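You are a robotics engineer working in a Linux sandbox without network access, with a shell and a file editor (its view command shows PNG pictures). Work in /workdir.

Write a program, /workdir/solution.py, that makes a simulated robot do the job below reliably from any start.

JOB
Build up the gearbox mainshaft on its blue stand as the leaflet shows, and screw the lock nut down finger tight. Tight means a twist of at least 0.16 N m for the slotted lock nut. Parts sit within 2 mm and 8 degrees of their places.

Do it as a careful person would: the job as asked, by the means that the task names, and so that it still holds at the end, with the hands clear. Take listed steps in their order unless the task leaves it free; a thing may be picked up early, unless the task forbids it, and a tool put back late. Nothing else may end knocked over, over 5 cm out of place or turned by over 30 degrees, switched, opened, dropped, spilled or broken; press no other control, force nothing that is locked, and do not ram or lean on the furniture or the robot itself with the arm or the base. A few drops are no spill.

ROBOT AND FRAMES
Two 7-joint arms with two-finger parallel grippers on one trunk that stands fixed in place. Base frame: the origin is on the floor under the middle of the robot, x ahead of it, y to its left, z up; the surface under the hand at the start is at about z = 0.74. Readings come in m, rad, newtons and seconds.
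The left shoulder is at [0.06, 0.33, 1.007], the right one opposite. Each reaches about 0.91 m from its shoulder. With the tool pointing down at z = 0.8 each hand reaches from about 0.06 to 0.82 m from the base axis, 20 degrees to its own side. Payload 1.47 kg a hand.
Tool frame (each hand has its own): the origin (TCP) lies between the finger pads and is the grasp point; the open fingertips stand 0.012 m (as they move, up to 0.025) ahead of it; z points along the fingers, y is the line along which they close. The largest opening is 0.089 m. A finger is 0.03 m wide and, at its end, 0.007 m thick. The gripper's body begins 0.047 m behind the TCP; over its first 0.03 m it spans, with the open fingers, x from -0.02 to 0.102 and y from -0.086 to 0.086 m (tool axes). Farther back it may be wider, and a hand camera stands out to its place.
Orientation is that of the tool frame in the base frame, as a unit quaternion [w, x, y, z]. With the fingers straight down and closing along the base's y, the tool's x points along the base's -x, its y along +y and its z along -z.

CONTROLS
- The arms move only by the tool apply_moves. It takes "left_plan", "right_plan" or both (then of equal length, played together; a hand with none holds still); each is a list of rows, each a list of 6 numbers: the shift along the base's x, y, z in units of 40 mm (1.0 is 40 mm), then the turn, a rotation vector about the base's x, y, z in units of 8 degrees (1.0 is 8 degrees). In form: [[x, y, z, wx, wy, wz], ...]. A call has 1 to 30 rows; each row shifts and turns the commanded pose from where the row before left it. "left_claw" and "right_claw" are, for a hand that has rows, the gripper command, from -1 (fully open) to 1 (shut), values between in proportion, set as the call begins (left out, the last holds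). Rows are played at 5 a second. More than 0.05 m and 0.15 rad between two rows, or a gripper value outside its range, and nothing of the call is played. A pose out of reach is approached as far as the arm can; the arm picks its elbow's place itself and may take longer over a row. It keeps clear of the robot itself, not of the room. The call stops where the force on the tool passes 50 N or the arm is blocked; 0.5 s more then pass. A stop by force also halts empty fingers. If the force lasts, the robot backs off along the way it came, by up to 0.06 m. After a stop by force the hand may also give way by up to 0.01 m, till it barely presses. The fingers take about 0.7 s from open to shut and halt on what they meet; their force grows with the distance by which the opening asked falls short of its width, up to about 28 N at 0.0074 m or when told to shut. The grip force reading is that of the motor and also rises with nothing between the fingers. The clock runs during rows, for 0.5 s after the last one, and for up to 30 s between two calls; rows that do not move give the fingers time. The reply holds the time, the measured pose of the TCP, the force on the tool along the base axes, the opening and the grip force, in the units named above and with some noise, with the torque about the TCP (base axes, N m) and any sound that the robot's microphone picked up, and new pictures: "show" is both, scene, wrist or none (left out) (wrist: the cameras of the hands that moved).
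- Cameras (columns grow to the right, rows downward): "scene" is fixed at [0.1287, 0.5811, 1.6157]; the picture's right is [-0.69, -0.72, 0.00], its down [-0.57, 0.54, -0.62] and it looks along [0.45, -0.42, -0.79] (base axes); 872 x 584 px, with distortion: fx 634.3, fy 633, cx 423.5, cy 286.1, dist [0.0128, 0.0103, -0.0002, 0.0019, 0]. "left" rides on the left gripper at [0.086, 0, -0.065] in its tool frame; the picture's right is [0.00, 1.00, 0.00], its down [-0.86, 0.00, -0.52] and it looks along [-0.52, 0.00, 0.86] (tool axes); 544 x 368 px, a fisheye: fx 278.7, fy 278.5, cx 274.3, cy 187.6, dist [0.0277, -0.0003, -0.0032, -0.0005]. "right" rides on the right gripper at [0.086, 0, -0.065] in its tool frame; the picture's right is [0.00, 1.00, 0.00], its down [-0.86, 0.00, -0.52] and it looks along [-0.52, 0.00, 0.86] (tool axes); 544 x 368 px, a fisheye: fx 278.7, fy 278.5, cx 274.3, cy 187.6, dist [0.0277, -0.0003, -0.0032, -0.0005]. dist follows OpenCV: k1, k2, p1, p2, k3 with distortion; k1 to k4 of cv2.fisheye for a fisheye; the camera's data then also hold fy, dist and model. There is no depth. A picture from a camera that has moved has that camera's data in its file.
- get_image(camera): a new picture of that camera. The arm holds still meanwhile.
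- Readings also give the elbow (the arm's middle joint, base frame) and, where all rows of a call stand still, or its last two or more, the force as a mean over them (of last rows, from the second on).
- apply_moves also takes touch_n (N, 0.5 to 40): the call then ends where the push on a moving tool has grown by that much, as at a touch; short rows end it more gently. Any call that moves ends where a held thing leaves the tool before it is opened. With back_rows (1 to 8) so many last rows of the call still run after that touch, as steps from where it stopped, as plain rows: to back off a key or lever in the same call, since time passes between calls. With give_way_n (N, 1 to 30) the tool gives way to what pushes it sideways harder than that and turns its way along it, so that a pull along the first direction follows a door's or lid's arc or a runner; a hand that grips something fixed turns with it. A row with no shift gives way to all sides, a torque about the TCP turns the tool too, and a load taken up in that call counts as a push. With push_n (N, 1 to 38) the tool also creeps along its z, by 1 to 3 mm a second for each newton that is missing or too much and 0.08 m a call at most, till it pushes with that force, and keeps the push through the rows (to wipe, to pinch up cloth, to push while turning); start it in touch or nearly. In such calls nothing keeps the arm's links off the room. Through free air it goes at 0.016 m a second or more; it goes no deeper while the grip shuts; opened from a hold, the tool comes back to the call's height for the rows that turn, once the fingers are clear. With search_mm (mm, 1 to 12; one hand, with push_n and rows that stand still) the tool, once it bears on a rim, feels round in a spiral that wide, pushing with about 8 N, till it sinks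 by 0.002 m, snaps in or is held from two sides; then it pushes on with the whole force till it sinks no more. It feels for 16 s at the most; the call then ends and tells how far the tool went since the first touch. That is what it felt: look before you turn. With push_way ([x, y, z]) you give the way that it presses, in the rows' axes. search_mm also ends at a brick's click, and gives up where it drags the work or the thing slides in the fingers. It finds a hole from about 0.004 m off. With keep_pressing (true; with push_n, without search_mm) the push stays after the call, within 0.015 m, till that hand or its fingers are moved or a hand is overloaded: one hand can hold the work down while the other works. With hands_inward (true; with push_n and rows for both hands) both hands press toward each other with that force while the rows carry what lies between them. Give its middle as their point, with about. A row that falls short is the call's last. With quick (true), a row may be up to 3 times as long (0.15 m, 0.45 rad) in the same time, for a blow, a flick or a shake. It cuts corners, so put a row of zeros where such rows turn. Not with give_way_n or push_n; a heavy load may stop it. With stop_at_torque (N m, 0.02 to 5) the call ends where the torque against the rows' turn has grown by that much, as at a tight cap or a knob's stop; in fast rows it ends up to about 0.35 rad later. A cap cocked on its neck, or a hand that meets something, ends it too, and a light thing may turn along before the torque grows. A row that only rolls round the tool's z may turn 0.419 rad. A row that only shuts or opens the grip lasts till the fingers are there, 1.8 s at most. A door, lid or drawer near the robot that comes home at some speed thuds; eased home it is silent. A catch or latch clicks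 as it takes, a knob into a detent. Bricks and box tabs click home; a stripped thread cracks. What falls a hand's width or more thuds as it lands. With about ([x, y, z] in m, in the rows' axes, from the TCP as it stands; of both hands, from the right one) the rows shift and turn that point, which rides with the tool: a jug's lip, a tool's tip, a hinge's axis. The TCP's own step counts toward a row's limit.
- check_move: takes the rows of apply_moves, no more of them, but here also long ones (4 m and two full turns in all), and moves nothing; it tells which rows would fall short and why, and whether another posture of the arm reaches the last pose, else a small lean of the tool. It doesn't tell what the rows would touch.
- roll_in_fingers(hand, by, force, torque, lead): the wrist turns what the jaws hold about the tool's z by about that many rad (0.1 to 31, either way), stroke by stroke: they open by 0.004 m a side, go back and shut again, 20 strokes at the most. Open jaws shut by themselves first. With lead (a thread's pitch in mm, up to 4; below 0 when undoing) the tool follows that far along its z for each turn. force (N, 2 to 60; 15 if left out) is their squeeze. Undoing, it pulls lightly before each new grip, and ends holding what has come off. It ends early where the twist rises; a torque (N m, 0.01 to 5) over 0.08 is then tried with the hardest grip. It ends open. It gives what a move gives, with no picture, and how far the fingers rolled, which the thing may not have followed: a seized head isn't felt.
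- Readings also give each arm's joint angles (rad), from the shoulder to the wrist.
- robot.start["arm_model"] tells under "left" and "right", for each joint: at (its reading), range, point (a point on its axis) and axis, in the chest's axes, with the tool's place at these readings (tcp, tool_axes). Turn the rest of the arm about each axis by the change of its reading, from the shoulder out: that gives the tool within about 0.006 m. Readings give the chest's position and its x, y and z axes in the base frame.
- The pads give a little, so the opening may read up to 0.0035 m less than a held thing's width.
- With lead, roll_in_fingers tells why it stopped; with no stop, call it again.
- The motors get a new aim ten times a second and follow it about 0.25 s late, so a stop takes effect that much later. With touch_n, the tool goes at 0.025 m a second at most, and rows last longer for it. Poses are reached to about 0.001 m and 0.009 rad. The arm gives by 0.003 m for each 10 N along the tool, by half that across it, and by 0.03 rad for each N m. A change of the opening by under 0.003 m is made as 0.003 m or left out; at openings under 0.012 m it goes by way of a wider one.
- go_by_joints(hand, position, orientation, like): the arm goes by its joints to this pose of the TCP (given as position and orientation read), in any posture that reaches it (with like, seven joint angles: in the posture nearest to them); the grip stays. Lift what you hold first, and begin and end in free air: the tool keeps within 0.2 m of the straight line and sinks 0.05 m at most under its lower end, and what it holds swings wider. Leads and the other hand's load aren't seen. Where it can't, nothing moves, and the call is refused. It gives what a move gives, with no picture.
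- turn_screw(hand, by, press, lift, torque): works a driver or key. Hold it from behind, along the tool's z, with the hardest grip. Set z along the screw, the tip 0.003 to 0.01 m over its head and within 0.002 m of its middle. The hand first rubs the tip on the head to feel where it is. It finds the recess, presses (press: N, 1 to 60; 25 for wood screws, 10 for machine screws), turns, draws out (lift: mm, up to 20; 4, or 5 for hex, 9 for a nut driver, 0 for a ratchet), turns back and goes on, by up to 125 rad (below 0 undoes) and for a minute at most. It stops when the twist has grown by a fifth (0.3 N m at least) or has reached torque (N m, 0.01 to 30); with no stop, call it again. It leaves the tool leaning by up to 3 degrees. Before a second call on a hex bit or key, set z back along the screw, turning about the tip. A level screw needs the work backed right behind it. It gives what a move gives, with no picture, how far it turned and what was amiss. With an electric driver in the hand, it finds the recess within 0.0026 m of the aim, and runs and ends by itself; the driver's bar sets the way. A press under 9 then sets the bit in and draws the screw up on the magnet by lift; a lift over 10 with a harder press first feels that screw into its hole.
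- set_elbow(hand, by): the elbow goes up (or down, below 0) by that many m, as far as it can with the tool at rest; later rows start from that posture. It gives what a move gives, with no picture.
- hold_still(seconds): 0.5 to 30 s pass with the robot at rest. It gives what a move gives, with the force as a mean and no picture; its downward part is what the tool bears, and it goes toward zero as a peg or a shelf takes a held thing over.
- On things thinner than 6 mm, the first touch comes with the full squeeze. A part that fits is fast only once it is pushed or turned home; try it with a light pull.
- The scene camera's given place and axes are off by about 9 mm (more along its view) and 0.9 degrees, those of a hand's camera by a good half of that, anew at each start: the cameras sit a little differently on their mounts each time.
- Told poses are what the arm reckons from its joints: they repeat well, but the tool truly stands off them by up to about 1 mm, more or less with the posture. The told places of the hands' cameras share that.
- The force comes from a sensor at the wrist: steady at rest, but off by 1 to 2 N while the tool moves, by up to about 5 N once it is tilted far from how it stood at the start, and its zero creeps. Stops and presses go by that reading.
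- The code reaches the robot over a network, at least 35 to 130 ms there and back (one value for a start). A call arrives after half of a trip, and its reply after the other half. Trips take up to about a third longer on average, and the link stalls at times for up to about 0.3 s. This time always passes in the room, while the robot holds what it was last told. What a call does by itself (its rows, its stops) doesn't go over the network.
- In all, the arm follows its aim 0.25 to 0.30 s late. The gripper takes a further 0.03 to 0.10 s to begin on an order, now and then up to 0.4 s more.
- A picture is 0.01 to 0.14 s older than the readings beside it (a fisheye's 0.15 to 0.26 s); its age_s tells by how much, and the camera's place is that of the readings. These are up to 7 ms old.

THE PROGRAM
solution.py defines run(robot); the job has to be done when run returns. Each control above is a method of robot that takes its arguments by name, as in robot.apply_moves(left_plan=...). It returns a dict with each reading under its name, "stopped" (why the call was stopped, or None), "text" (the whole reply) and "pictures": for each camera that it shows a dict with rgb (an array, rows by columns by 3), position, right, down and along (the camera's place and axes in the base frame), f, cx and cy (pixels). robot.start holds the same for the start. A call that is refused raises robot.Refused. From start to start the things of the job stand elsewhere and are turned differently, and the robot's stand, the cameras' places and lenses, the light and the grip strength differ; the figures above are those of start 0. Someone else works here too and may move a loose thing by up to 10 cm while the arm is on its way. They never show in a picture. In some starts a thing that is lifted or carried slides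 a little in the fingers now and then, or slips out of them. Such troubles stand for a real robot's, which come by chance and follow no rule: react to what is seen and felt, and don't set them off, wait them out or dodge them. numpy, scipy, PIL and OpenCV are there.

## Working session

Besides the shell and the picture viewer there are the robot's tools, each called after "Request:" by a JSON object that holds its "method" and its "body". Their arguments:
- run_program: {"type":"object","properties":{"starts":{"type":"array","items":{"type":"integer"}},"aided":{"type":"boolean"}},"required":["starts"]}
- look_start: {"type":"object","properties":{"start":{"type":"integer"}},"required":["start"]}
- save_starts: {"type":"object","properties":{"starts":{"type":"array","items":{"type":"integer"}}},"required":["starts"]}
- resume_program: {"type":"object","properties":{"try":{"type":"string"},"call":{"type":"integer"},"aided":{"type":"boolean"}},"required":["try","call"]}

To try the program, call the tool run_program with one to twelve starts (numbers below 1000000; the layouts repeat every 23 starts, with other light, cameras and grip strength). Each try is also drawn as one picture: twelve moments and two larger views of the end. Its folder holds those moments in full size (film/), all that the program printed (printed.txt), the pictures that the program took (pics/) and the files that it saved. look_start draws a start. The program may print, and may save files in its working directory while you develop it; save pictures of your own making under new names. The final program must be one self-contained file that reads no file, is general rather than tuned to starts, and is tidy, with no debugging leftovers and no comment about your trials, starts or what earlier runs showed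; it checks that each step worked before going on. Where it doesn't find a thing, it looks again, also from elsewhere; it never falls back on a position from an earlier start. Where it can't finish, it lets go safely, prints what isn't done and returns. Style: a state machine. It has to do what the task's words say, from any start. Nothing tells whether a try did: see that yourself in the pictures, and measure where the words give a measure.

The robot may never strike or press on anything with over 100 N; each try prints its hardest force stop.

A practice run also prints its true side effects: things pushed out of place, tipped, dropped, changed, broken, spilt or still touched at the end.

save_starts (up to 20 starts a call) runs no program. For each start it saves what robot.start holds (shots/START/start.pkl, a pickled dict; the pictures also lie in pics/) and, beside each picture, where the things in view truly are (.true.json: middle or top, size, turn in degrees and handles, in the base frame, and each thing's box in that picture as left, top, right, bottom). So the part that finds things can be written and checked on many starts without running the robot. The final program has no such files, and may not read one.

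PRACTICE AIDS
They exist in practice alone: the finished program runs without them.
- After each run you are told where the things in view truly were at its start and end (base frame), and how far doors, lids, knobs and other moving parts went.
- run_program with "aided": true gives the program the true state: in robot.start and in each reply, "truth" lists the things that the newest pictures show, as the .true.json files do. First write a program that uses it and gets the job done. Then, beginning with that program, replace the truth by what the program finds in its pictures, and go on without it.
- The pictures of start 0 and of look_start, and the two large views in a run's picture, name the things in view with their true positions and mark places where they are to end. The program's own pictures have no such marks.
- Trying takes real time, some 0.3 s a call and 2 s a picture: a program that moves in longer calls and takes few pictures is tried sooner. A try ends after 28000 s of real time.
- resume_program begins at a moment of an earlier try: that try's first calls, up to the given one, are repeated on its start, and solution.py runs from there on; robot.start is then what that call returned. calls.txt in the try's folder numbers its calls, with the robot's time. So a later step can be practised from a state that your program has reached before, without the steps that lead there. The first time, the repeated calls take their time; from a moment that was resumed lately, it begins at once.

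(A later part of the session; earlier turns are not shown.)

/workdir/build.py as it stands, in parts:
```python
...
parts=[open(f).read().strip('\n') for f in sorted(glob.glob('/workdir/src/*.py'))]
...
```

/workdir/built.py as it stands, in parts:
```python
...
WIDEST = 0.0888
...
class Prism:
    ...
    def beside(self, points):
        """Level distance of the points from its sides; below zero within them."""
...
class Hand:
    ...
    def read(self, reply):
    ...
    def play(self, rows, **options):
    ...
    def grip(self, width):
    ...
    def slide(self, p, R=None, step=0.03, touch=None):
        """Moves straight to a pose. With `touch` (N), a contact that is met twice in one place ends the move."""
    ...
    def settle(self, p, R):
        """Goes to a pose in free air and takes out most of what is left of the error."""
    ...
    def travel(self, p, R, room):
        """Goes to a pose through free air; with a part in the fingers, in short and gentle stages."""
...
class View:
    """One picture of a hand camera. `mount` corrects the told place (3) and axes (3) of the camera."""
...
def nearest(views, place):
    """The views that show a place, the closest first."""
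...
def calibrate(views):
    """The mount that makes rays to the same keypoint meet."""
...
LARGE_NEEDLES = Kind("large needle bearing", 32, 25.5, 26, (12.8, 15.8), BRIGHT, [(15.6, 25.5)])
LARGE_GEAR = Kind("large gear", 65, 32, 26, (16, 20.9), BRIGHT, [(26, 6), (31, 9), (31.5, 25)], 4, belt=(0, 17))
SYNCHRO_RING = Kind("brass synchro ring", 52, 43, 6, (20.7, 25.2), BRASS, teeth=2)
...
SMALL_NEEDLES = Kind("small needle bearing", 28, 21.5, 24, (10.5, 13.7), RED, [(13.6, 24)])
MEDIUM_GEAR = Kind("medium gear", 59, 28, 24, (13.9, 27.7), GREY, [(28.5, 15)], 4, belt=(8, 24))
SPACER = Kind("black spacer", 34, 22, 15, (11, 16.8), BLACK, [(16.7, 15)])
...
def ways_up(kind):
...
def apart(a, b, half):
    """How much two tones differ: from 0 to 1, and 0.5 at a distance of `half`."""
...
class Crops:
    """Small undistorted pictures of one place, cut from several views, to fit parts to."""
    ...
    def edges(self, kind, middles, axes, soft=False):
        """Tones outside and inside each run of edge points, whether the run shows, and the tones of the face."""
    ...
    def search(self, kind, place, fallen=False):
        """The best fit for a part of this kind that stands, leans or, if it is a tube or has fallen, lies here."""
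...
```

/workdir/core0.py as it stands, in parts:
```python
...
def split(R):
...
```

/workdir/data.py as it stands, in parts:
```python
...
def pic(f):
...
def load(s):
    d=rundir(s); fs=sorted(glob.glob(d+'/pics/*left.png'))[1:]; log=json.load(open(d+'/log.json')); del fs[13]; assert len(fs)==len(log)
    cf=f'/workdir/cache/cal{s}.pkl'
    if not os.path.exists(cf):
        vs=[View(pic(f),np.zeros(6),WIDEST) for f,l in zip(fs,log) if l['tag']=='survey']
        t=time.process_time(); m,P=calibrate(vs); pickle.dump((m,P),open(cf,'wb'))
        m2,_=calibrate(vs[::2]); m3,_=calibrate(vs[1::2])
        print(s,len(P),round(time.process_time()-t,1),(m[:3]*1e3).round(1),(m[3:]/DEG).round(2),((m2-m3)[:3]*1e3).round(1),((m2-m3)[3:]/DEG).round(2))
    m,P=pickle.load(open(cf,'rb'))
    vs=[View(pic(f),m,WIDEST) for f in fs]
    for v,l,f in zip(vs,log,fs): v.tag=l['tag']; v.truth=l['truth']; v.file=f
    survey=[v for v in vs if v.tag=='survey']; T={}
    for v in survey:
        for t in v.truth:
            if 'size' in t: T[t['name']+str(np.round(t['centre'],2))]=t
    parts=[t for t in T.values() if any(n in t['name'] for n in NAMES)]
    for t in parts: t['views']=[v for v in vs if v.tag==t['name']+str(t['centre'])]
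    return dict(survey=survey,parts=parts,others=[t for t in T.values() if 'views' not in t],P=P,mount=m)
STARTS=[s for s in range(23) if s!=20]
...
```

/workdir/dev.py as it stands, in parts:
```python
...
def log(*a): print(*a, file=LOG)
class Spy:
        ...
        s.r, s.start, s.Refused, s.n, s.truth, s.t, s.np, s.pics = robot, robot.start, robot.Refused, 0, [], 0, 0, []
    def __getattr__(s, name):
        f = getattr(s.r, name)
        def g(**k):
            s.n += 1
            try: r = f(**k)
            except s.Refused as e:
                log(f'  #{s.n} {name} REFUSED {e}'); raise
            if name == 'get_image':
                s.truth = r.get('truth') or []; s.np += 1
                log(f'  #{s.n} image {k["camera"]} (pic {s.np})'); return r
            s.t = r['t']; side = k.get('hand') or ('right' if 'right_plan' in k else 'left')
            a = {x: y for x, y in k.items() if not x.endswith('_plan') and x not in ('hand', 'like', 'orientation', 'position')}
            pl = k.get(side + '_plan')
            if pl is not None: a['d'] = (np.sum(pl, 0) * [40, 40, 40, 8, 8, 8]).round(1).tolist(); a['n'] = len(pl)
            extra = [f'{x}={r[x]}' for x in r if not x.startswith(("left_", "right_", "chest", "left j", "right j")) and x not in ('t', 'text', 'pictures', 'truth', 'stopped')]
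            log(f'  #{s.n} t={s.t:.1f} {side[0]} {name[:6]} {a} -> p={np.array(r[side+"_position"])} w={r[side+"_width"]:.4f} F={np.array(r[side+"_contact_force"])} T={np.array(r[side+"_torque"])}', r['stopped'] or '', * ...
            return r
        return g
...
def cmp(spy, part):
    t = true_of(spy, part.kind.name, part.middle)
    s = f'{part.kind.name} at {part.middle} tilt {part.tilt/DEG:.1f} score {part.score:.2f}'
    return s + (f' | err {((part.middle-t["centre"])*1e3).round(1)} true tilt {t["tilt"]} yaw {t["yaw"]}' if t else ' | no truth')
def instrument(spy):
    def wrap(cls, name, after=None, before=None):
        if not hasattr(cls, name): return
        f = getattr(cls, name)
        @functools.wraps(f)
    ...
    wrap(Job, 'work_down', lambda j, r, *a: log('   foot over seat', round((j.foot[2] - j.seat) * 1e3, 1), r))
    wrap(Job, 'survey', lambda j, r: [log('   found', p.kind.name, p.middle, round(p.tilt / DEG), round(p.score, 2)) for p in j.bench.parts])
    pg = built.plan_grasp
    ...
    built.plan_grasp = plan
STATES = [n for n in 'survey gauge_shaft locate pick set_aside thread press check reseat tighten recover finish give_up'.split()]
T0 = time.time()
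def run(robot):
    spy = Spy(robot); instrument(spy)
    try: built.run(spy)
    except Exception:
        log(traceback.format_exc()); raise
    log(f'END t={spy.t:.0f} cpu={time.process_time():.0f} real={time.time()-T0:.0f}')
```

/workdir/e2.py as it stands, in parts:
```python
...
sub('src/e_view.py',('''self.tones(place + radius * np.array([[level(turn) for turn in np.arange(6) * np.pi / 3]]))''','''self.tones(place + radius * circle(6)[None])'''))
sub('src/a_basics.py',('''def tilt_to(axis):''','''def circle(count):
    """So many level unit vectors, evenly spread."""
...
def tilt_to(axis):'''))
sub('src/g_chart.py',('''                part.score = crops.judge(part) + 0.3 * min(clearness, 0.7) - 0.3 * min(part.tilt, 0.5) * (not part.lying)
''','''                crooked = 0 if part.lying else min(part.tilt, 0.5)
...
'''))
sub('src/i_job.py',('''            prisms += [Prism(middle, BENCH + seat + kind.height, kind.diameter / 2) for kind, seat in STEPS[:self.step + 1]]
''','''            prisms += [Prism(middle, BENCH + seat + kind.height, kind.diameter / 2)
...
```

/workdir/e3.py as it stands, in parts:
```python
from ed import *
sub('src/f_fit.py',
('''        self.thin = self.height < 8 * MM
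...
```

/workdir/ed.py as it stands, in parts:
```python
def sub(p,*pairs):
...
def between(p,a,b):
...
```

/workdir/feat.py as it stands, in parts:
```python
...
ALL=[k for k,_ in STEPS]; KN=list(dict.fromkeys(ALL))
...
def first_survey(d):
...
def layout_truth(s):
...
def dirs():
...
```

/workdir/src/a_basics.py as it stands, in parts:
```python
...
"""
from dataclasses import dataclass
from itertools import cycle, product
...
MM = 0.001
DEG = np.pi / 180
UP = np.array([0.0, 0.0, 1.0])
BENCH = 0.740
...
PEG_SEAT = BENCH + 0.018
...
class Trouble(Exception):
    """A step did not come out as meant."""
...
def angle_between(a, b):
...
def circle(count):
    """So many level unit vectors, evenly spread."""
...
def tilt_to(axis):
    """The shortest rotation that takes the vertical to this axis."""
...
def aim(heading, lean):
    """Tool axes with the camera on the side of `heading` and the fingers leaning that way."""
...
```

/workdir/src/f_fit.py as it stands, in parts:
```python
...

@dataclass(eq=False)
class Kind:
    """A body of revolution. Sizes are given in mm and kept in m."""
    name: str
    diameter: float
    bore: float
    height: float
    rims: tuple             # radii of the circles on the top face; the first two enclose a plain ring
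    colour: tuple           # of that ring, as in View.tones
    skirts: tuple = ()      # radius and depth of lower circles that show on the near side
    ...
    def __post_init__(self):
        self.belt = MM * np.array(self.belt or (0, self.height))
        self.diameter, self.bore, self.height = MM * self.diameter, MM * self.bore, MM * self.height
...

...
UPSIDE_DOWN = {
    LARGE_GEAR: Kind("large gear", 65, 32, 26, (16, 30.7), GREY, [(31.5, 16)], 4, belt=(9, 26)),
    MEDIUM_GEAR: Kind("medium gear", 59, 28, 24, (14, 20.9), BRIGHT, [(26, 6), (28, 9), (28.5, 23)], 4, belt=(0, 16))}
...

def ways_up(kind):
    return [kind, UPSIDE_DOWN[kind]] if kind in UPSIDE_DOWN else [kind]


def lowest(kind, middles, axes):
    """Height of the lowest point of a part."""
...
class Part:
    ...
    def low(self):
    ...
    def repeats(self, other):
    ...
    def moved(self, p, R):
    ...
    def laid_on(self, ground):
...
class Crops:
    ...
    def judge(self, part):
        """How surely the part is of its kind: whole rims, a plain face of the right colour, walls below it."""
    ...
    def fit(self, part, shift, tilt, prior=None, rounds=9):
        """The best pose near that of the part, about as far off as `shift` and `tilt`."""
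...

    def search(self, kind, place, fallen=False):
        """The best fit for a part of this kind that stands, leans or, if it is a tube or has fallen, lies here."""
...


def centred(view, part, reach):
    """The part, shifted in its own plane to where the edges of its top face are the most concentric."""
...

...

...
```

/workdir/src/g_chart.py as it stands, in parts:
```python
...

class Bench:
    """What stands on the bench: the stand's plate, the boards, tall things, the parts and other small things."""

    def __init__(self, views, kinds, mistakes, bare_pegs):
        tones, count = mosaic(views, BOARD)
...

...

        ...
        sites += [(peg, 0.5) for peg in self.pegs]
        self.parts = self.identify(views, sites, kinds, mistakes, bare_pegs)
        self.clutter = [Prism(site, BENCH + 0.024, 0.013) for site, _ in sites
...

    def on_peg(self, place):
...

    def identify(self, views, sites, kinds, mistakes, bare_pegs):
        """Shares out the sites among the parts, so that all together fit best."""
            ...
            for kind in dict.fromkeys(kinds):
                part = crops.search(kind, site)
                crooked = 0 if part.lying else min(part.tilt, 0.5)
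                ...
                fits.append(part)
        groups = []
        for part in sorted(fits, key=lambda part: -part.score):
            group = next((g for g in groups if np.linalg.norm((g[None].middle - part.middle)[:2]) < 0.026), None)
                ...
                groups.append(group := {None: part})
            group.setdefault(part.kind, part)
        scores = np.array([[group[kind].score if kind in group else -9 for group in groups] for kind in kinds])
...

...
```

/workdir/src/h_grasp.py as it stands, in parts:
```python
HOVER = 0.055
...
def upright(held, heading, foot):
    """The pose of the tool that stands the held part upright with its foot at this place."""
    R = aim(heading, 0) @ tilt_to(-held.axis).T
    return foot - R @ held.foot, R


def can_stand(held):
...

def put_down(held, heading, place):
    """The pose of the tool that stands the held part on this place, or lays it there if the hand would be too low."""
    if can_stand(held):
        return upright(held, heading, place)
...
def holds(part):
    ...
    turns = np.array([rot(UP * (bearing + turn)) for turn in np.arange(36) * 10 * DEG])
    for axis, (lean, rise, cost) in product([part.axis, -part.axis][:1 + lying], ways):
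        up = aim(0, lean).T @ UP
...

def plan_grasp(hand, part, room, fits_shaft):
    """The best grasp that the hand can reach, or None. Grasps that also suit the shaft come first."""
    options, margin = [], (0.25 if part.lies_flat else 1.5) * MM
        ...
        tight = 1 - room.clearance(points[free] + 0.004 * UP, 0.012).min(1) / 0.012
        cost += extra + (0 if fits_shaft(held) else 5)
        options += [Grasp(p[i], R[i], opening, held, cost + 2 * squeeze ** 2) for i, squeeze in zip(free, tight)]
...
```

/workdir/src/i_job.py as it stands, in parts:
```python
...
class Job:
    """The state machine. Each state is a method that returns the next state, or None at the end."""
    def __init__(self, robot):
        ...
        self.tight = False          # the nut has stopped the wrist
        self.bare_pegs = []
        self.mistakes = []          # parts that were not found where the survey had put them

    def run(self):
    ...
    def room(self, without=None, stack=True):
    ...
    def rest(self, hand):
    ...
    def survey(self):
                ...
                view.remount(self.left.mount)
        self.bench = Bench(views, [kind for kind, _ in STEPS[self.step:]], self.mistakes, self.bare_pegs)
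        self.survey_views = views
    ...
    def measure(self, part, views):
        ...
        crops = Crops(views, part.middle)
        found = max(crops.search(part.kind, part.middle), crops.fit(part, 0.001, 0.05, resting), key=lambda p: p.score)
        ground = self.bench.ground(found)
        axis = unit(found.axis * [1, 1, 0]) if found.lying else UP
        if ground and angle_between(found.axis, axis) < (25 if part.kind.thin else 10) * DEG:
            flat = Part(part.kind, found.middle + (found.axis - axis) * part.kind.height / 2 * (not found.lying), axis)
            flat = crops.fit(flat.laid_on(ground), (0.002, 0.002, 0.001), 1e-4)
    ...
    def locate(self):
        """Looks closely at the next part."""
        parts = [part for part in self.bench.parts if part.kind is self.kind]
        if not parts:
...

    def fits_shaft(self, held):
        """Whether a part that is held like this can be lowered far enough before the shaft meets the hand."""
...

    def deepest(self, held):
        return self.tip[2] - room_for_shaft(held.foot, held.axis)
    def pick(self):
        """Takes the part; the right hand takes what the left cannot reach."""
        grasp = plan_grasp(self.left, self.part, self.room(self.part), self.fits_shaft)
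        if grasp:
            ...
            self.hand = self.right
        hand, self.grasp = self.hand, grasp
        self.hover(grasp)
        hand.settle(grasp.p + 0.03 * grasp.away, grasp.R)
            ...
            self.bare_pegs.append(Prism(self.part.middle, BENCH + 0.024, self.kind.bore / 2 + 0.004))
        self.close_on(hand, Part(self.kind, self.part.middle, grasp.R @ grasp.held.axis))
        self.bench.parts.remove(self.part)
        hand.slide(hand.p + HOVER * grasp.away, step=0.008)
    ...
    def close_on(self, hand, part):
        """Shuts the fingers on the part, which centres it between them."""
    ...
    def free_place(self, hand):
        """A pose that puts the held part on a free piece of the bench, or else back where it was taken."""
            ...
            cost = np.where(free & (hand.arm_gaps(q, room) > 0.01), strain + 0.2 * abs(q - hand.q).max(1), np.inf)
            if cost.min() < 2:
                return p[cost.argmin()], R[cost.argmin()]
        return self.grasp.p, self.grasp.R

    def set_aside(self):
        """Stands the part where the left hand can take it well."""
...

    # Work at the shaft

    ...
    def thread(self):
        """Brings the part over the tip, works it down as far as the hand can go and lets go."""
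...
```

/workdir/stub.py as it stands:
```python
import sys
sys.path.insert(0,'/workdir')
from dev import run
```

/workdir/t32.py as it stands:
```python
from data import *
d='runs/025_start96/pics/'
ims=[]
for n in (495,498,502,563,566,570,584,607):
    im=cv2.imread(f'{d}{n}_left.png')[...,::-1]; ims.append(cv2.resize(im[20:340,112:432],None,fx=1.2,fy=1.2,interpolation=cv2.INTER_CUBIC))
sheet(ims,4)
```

```bash
cd /workdir && cat > t34.py <<'E'
from data import *
def both(vs,c,kind):
    cr=Crops(vs,c); r=[cr.search(k,c) for k in ways_up(kind)]; cone=ways_up(kind)[kind is MEDIUM_GEAR]
    p=max(r,key=lambda p:p.score); out=[]
    for q in p,r[kind is MEDIUM_GEAR],r[kind is LARGE_GEAR]:
        outer,inner,shown,_=cr.edges(cone,q.middle[None],q.axis[None]); con=apart(outer,inner,.15)[0,:,8:16][shown[0,:,8:16]]
        out+=[np.percentile(con,25),np.median(con)]
    return out
for nm,kind in (('large gear',LARGE_GEAR),('medium gear',MEDIUM_GEAR)):
    rows=[]
    for s in STARTS[1:]:
        d=load(s); t=[t for t in d['parts'] if t['name']==nm][0]; c=np.array(t['centre'])
        rows.append(both((t['views']+nearest(d['survey'],c))[:2],c,kind)+both(nearest(d['survey'],c)[:5],c,kind))
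    print(nm); print(np.percentile(rows,[0,10,50,90,100],axis=0).round(2))
d='runs/025_start96/pics/'; fs=sorted(glob.glob(d+'*left.png'))[1:]
m=calibrate([View(pic(f),np.zeros(6),WIDEST) for f in fs[:13]]); V=lambda n,w=WIDEST:View(pic(f'{d}{n}_left.png'),m,w)
sv=[V(n) for n in (519,522,525,528,531,534,537,540,544,547,551,554,557)]; c=np.array([.762,.255,.755])
print(np.round([both(nearest(sv,c)[:5],c,MEDIUM_GEAR),both([V(563),V(566)],c,MEDIUM_GEAR),both([V(563),V(566),V(570,.075)],c,MEDIUM_GEAR)],2))
E
python3 t34.py
```

```text
large gear
[[0.34 0.52 0.35 0.64 0.05 0.34 0.23 0.41 0.43 0.59 0.23 0.41]
 [0.52 0.71 0.54 0.71 0.26 0.47 0.29 0.44 0.54 0.6  0.29 0.44]
 [0.68 0.74 0.68 0.74 0.41 0.59 0.6  0.64 0.65 0.69 0.38 0.51]
 [0.75 0.78 0.75 0.78 0.65 0.73 0.69 0.72 0.69 0.73 0.5  0.59]
 [0.77 0.8  0.77 0.8  0.73 0.79 0.7  0.74 0.7  0.74 0.62 0.66]]
medium gear
[[0.02 0.04 0.02 0.04 0.02 0.04 0.03 0.04 0.03 0.06 0.03 0.04]
 [0.03 0.05 0.04 0.05 0.03 0.05 0.03 0.06 0.04 0.06 0.03 0.06]
 [0.05 0.07 0.06 0.1  0.05 0.07 0.04 0.07 0.06 0.08 0.04 0.07]
 [0.11 0.13 0.11 0.18 0.11 0.13 0.07 0.09 0.08 0.12 0.07 0.09]
 [0.12 0.15 0.16 0.42 0.12 0.15 0.08 0.11 0.09 0.15 0.08 0.11]]
[[0.62 0.68 0.62 0.68 0.34 0.44]
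 [0.7  0.76 0.7  0.76 0.4  0.56]
 [0.32 0.5  0.53 0.69 0.32 0.5 ]]
```

```bash
cd /workdir && cat > e4.py <<'E'
from ed import *
p='src/f_fit.py'
sub(p,
('''def ways_up(kind):
    return [kind, UPSIDE_DOWN[kind]] if kind in UPSIDE_DOWN else [kind]


''',''),
('''        self.belt = MM * np.array''','''        self.reversible = self.belt is None
        self.belt = MM * np.array'''),
(between(p,'    def search(self','def centred'),'''    def settle_in(self, kind, place, fallen):
        """The best fit for a part of this kind that stands, leans or, if it is a tube or has fallen, lies here."""
        guesses = [(BENCH + 0.005 + kind.height / 2, UP, 0.004, 0.17)]
        if kind.thin:
            guesses += [(PEG_SEAT + kind.height / 2, UP, (0.007, 0.007, 0.001), 0.01)]
        elif kind.tube or fallen:
            guesses += [(BENCH + 0.003 + kind.diameter / 2, axis, 0.004, 0.2) for axis in circle(8)[:4]]
        return max((self.fit(Part(kind, np.array([*place[:2], z]), axis), shift, tilt, resting)
                    for z, axis, shift, tilt in guesses), key=lambda part: part.score)

    def search(self, kind, place, fallen):
        """The best fit near the place. The edge of its cone tells which way up a gear is."""
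        found = self.settle_in(kind, place, fallen)
        if kind.reversible:
            return found
        coned, flat = sorted((found, self.settle_in(UPSIDE_DOWN[kind], place, fallen)), key=lambda p: p.kind.rims[1])
        best = max(coned, flat, key=lambda part: part.score)
        outer, inner, shown, _ = self.edges(coned.kind, best.middle[None], best.axis[None])
        return coned if np.median(np.where(shown, apart(outer, inner, 0.15), 0.3)[..., 8:16]) > 0.3 else flat


'''.replace('settle_in','best_pose')))
p='src/g_chart.py'
sub(p,
('''def __init__(self, views, kinds, mistakes, bare_pegs):''','''def __init__(self, views, kinds, history):'''),
('''self.identify(views, sites, kinds, mistakes, bare_pegs)''','''self.identify(views, sites, kinds, history)'''),
('''def identify(self, views, sites, kinds, mistakes, bare_pegs):''','''def identify(self, views, sites, kinds, history):'''),
('''class Bench:''','''@dataclass
class History:
    """What the work so far tells about the bench."""
    bare_pegs: list = field(default_factory=list)
    mistakes: list = field(default_factory=list)    # parts that were not found where a survey had put them
    handled: Kind = None                            # the last kind that was in the fingers, and so may have fallen


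class Bench:'''),
(between(p,'''                part = crops.search(kind, site)''','''        groups = []'''),
'''                part = crops.search(kind, site, kind is history.handled)
                crooked = 0 if part.lying else min(part.tilt, 0.5)
                part.score = crops.judge(part) + 0.3 * min(clearness, 0.7) - 0.3 * crooked
                if self.on_peg(part.middle):
                    bare = any(peg.beside(part.middle) < 0 for peg in history.bare_pegs)
                    part.score += 0.25 if kind.thin and not bare else -0.25
                part.score -= 0.25 * (part.kind is not kind and kind is not history.handled)
                part.score -= 0.18 * sum(part.repeats(wrong) for wrong in history.mistakes)
                fits.append((kind, part))
'''),
('''        for part in sorted(fits, key=lambda part: -part.score):''','''        for kind, part in sorted(fits, key=lambda fit: -fit[1].score):'''),
('''group.setdefault(part.kind, part)''','''group.setdefault(kind, part)'''))
sub('src/a_basics.py',('import dataclass','import dataclass, field'))
p='src/h_grasp.py'
sub(p,
('''def put_down(held, heading, place):
    """The pose of the tool that stands the held part on this place, or lays it there if the hand would be too low."""
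''','''def put_down(held, heading, place):
    """The pose of the tool that stands the held part on this place, on its rim if the hand would be too low."""
'''),
('''    R = aim(heading, 0)
    return place''','''    axis = aim(heading, 0) @ held.axis
    R = tilt_to(axis * [1, 1, 0]) @ tilt_to(axis).T @ aim(heading, 0)
    return place'''),
('''[part.axis, -part.axis][:1 + lying]''','''[part.axis, -part.axis][:1 + (lying and kind.reversible)]'''),
('''def plan_grasp(hand, part, room, fits_shaft):
    """The best grasp that the hand can reach, or None. Grasps that also suit the shaft come first."""''',
'''def plan_grasp(hand, part, room, suits):
    """The best grasp that the hand can reach, or None. Holds that suit the next step come first."""'''),
('0 if fits_shaft(held) else 5','0 if suits(held) else 5'))
p='src/i_job.py'
s=open(p).read()
s=s.replace('''        self.bare_pegs = []
        self.mistakes = []          # parts that were not found where the survey had put them
''','''        self.history = History()
''').replace('self.mistakes, self.bare_pegs)','self.history)').replace('self.bare_pegs','self.history.bare_pegs').replace('self.mistakes','self.history.mistakes').replace('self.fits_shaft','self.suits')
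open(p,'w').write(s)
sub(p,
('''        found = max(crops.search(part.kind, part.middle), crops.fit(part, 0.001, 0.05, resting), key=lambda p: p.score)
''','''        found = crops.search(self.kind, part.middle, self.kind is self.history.handled)
        if found.kind is part.kind:
            found = max(found, crops.fit(part, 0.001, 0.05, resting), key=lambda fit: fit.score)
'''),
('''flat = Part(part.kind, found.middle''','''flat = Part(found.kind, found.middle'''),
('''if part.kind is self.kind]''','''if part.kind.name == self.kind.name]'''),
(between(p,'    def fits_shaft','    def deepest'),'''    def suits(self, held):
        """Whether a part that is held like this can be turned over, or lowered before the shaft meets the hand."""
        if held.kind is not self.kind:
            return angle_between(held.axis, -UP) > 45 * DEG
        return can_stand(held) and self.deepest(held) < self.seat + (0.018 if self.step < 3 else 0)

'''),
('''        hand, self.grasp = self.hand, grasp
''','''        self.take(grasp)
        if self.hand is self.right or not self.suits(self.hand.held):
            return self.set_aside
        return self.thread if self.hand.held.kind is self.kind else self.turn_over

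    def take(self, grasp):
        hand, self.grasp = self.hand, grasp
'''),
('''        self.close_on(hand, Part(self.kind, self.part.middle, grasp.R @ grasp.held.axis))
''','''        self.history.handled = self.kind
        self.close_on(hand, Part(self.part.kind, self.part.middle, grasp.R @ grasp.held.axis))
'''),
('''        return self.thread if hand is self.left and self.suits(hand.held) else self.set_aside
''',''),
('''            if cost.min() < 2:
''','''            if not can_stand(hand.held):
                cost = (cost + np.roll(cost, 12)) / 2       # it may have to be taken again from the other side
            if cost.min() < 2:
'''),
(between(p,'    def set_aside','    # Work at the shaft'),'''    def set_down(self):
        hand, held = self.hand, self.hand.held
        p, R = self.free_place(hand)
        hand.travel(p + 0.045 * UP, R, self.room())
        hand.settle(p + 0.02 * UP, R)
        hand.slide(p - 4 * MM * UP, R, step=0.004, touch=4)
        hand.grip(hand.width + 0.016)
        self.part = held.moved(hand.p, hand.R).laid_on(BENCH)
        self.bench.parts.append(self.part)
        hand.slide(hand.p + HOVER * UP)

    def set_aside(self):
        """Puts the part where the left hand can take it well."""
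        self.set_down()
        if self.hand is self.right:
            self.rest(self.right)
            self.hand = self.left
        self.attempts += 1
        return self.locate

    def turn_over(self):
        """Stands a gear that is upside down on its rim, and takes it again from the other side."""
        hand = self.left
        hand.held = Part(self.kind, hand.held.middle, -hand.held.axis)
        self.set_down()
        grasp = plan_grasp(hand, self.part, self.room(self.part), can_stand)
        if not grasp:
            raise Trouble("it cannot be reached on its rim")
        self.take(grasp)
        return self.set_aside

'''))
s=open('dev.py').read()
s=s.replace("pick set_aside","pick set_aside turn_over")
s=s.replace('''T0 = time.time()
''','''T0 = time.time()
def inject(spy):
    import os, random
    plans = json.load(open('/workdir/plans.json')) if os.path.exists('/workdir/plans.json') else {}
    key = ','.join(f'{x:.4f}' for x in spy.start['left_position'] + spy.start['right_position'])
    plan = {int(k): list(v) for k, v in plans.get(key, {}).items()}
    log('plan', plan); rnd = random.Random(key); thread = Job.thread
    def injected(j):
        if j.step == plans.get('stop', {}).get(key): j.set_down(); log('STOP'); return None
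        if not plan.get(j.step): return thread(j)
        what, h = plan[j.step].pop(0), j.left
        log('** inject', what, j.kind.name)
        if what == 'drop':
            jump, stages = h.jump, []
            q0 = h.q; h.jump = lambda *a: stages.append(a)
            h.travel(*upright(h.held, j.heading, j.tip + 0.035 * UP), j.room()); del h.jump
            for a in stages[:rnd.randint(1, max(1, len(stages) - 1))]: jump(*a)
            log('** dropping at', h.p); h.play([[0.] * 6], left_claw=float(max(-1, 1 - 2 * (h.width + .006) / WIDEST))); h.held = None
        else:
            if what == 'rim': h.held = Part(j.kind, h.held.middle, -h.held.axis)
            if what == 'invert': j.turn_over()
            j.set_down()
        raise Trouble('injected')
    Job.thread = injected
''').replace("instrument(spy)\n    try","instrument(spy); inject(spy)\n    try")
s=s.replace("[log('   found', p.kind.name, p.middle, round(p.tilt / DEG), round(p.score, 2)) for p in j.bench.parts])","[log('   found', p.kind.name, p.middle, round(p.tilt / DEG), round(p.score, 2), 'INV' * (p.kind in UPSIDE_DOWN.values())) for p in j.bench.parts] + [log('   truly', spy.seen.get(j.kind.name))])")
s=s.replace("s.truth = r.get('truth') or []; s.np += 1","s.truth = r.get('truth') or []; s.np += 1; s.seen.update({n: [(t['centre'], t.get('tilt'), t.get('yaw')) for t in s.truth if t['name'] == n and 'centre' in t] for n in {t['name'] for t in s.truth}})")
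s=s.replace("    def __getattr__","        s.seen = {}\n    def __getattr__")
s=s.replace("""tilt {part.tilt/DEG:.1f} score {part.score:.2f}'""","""tilt {part.tilt/DEG:.1f} score {part.score:.2f}' + ' INV' * (part.kind in UPSIDE_DOWN.values())""")
open('dev.py','w').write(s)
E
python3 e4.py && python3 build.py && python3 -c "import dev" && awk 'length>120{print FILENAME": "FNR": "length}' src/*.py; rm -f log.txt; cat > t35.py <<'E'
from feat import *
for d in dirs()[int(sys.argv[1])::2]:
    s=int(d.split('start')[-1]); T=layout_truth(s); vs=first_survey(d); t0=time.process_time()
    B=Bench(vs,ALL,History()); bad=[]
    for p in B.parts:
        e=min(np.linalg.norm((p.middle-t['centre'])[:2]) for t in T if t['name']==p.kind.name)
        if e>.008 or p.kind in UPSIDE_DOWN.values(): bad.append((p.kind.name,round(e,3),p.kind in UPSIDE_DOWN.values()))
    print(d[5:],len(B.parts),round(time.process_time()-t0),bad or '',flush=True)
E
export OMP_NUM_THREADS=1 OPENBLAS_NUM_THREADS=1; (timeout 570 python3 t35.py 0 > o1.txt 2>&1 &) ; timeout 570 python3 t35.py 1 > o2.txt 2>&1; cat o1.txt o2.txt | awk '{n++; if (NF>3 || $2!=14) print} END{print n}'
```

```text
51
```

Request:
{"method": "save_starts", "body": {"starts": [115,116,117,118,119,120,121,122,123,124,125,126]}}

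```text
shots/115: start.pkl, pics/000_scene.true.json, pics/000_right.true.json, pics/000_left.true.json
shots/116: start.pkl, pics/000_scene.true.json, pics/000_right.true.json, pics/000_left.true.json
shots/117: start.pkl, pics/000_scene.true.json, pics/000_right.true.json, pics/000_left.true.json
shots/118: start.pkl, pics/000_scene.true.json, pics/000_right.true.json, pics/000_left.true.json
shots/119: start.pkl, pics/000_scene.true.json, pics/000_right.true.json, pics/000_left.true.json
shots/120: start.pkl, pics/000_scene.true.json, pics/000_right.true.json, pics/000_left.true.json
shots/121: start.pkl, pics/000_scene.true.json, pics/000_right.true.json, pics/000_left.true.json
shots/122: start.pkl, pics/000_scene.true.json, pics/000_right.true.json, pics/000_left.true.json
shots/123: start.pkl, pics/000_scene.true.json, pics/000_right.true.json, pics/000_left.true.json
shots/124: start.pkl, pics/000_scene.true.json, pics/000_right.true.json, pics/000_left.true.json
shots/125: start.pkl, pics/000_scene.true.json, pics/000_right.true.json, pics/000_left.true.json
shots/126: start.pkl, pics/000_scene.true.json, pics/000_right.true.json, pics/000_left.true.json
```

```bash
cd /workdir && cat > mkplan.py <<'E'
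import pickle,json
def write(plans,stop={}):
    out={'stop':{}}
    for s,p in plans.items():
        st=pickle.load(open(f'shots/{s}/start.pkl','rb')); key=','.join(f'{x:.4f}' for x in list(st['left_position'])+list(st['right_position']))
        assert key not in out,(s,key); out[key]=p
        if s in stop: out['stop'][key]=stop[s]
    json.dump(out,open('plans.json','w'))
E
python3 - <<'E'
from mkplan import *
D=['drop']
write({115:{2:['invert'],4:['rim'],8:['invert'],12:['flat']},
116:{0:['flat'],2:['invert'],5:['rim'],13:['invert']},
117:{3:['flat'],8:['invert'],9:['rim'],12:['flat']},
118:{2:['rim'],8:['rim'],10:['rim'],13:['rim']},
119:{0:D,2:D,4:D,6:D,8:D,10:D,12:D},
120:{1:D,3:D,5:D,7:D,9:D,11:D,13:D},
121:{2:D,4:D,5:D,8:D,9:D,10:D,11:D,12:D,13:D},
122:{6:D,7:D,8:D,9:D,10:D,11:D,12:D,13:D}})
E
cp stub.py solution.py
```

```text
(no output)
```

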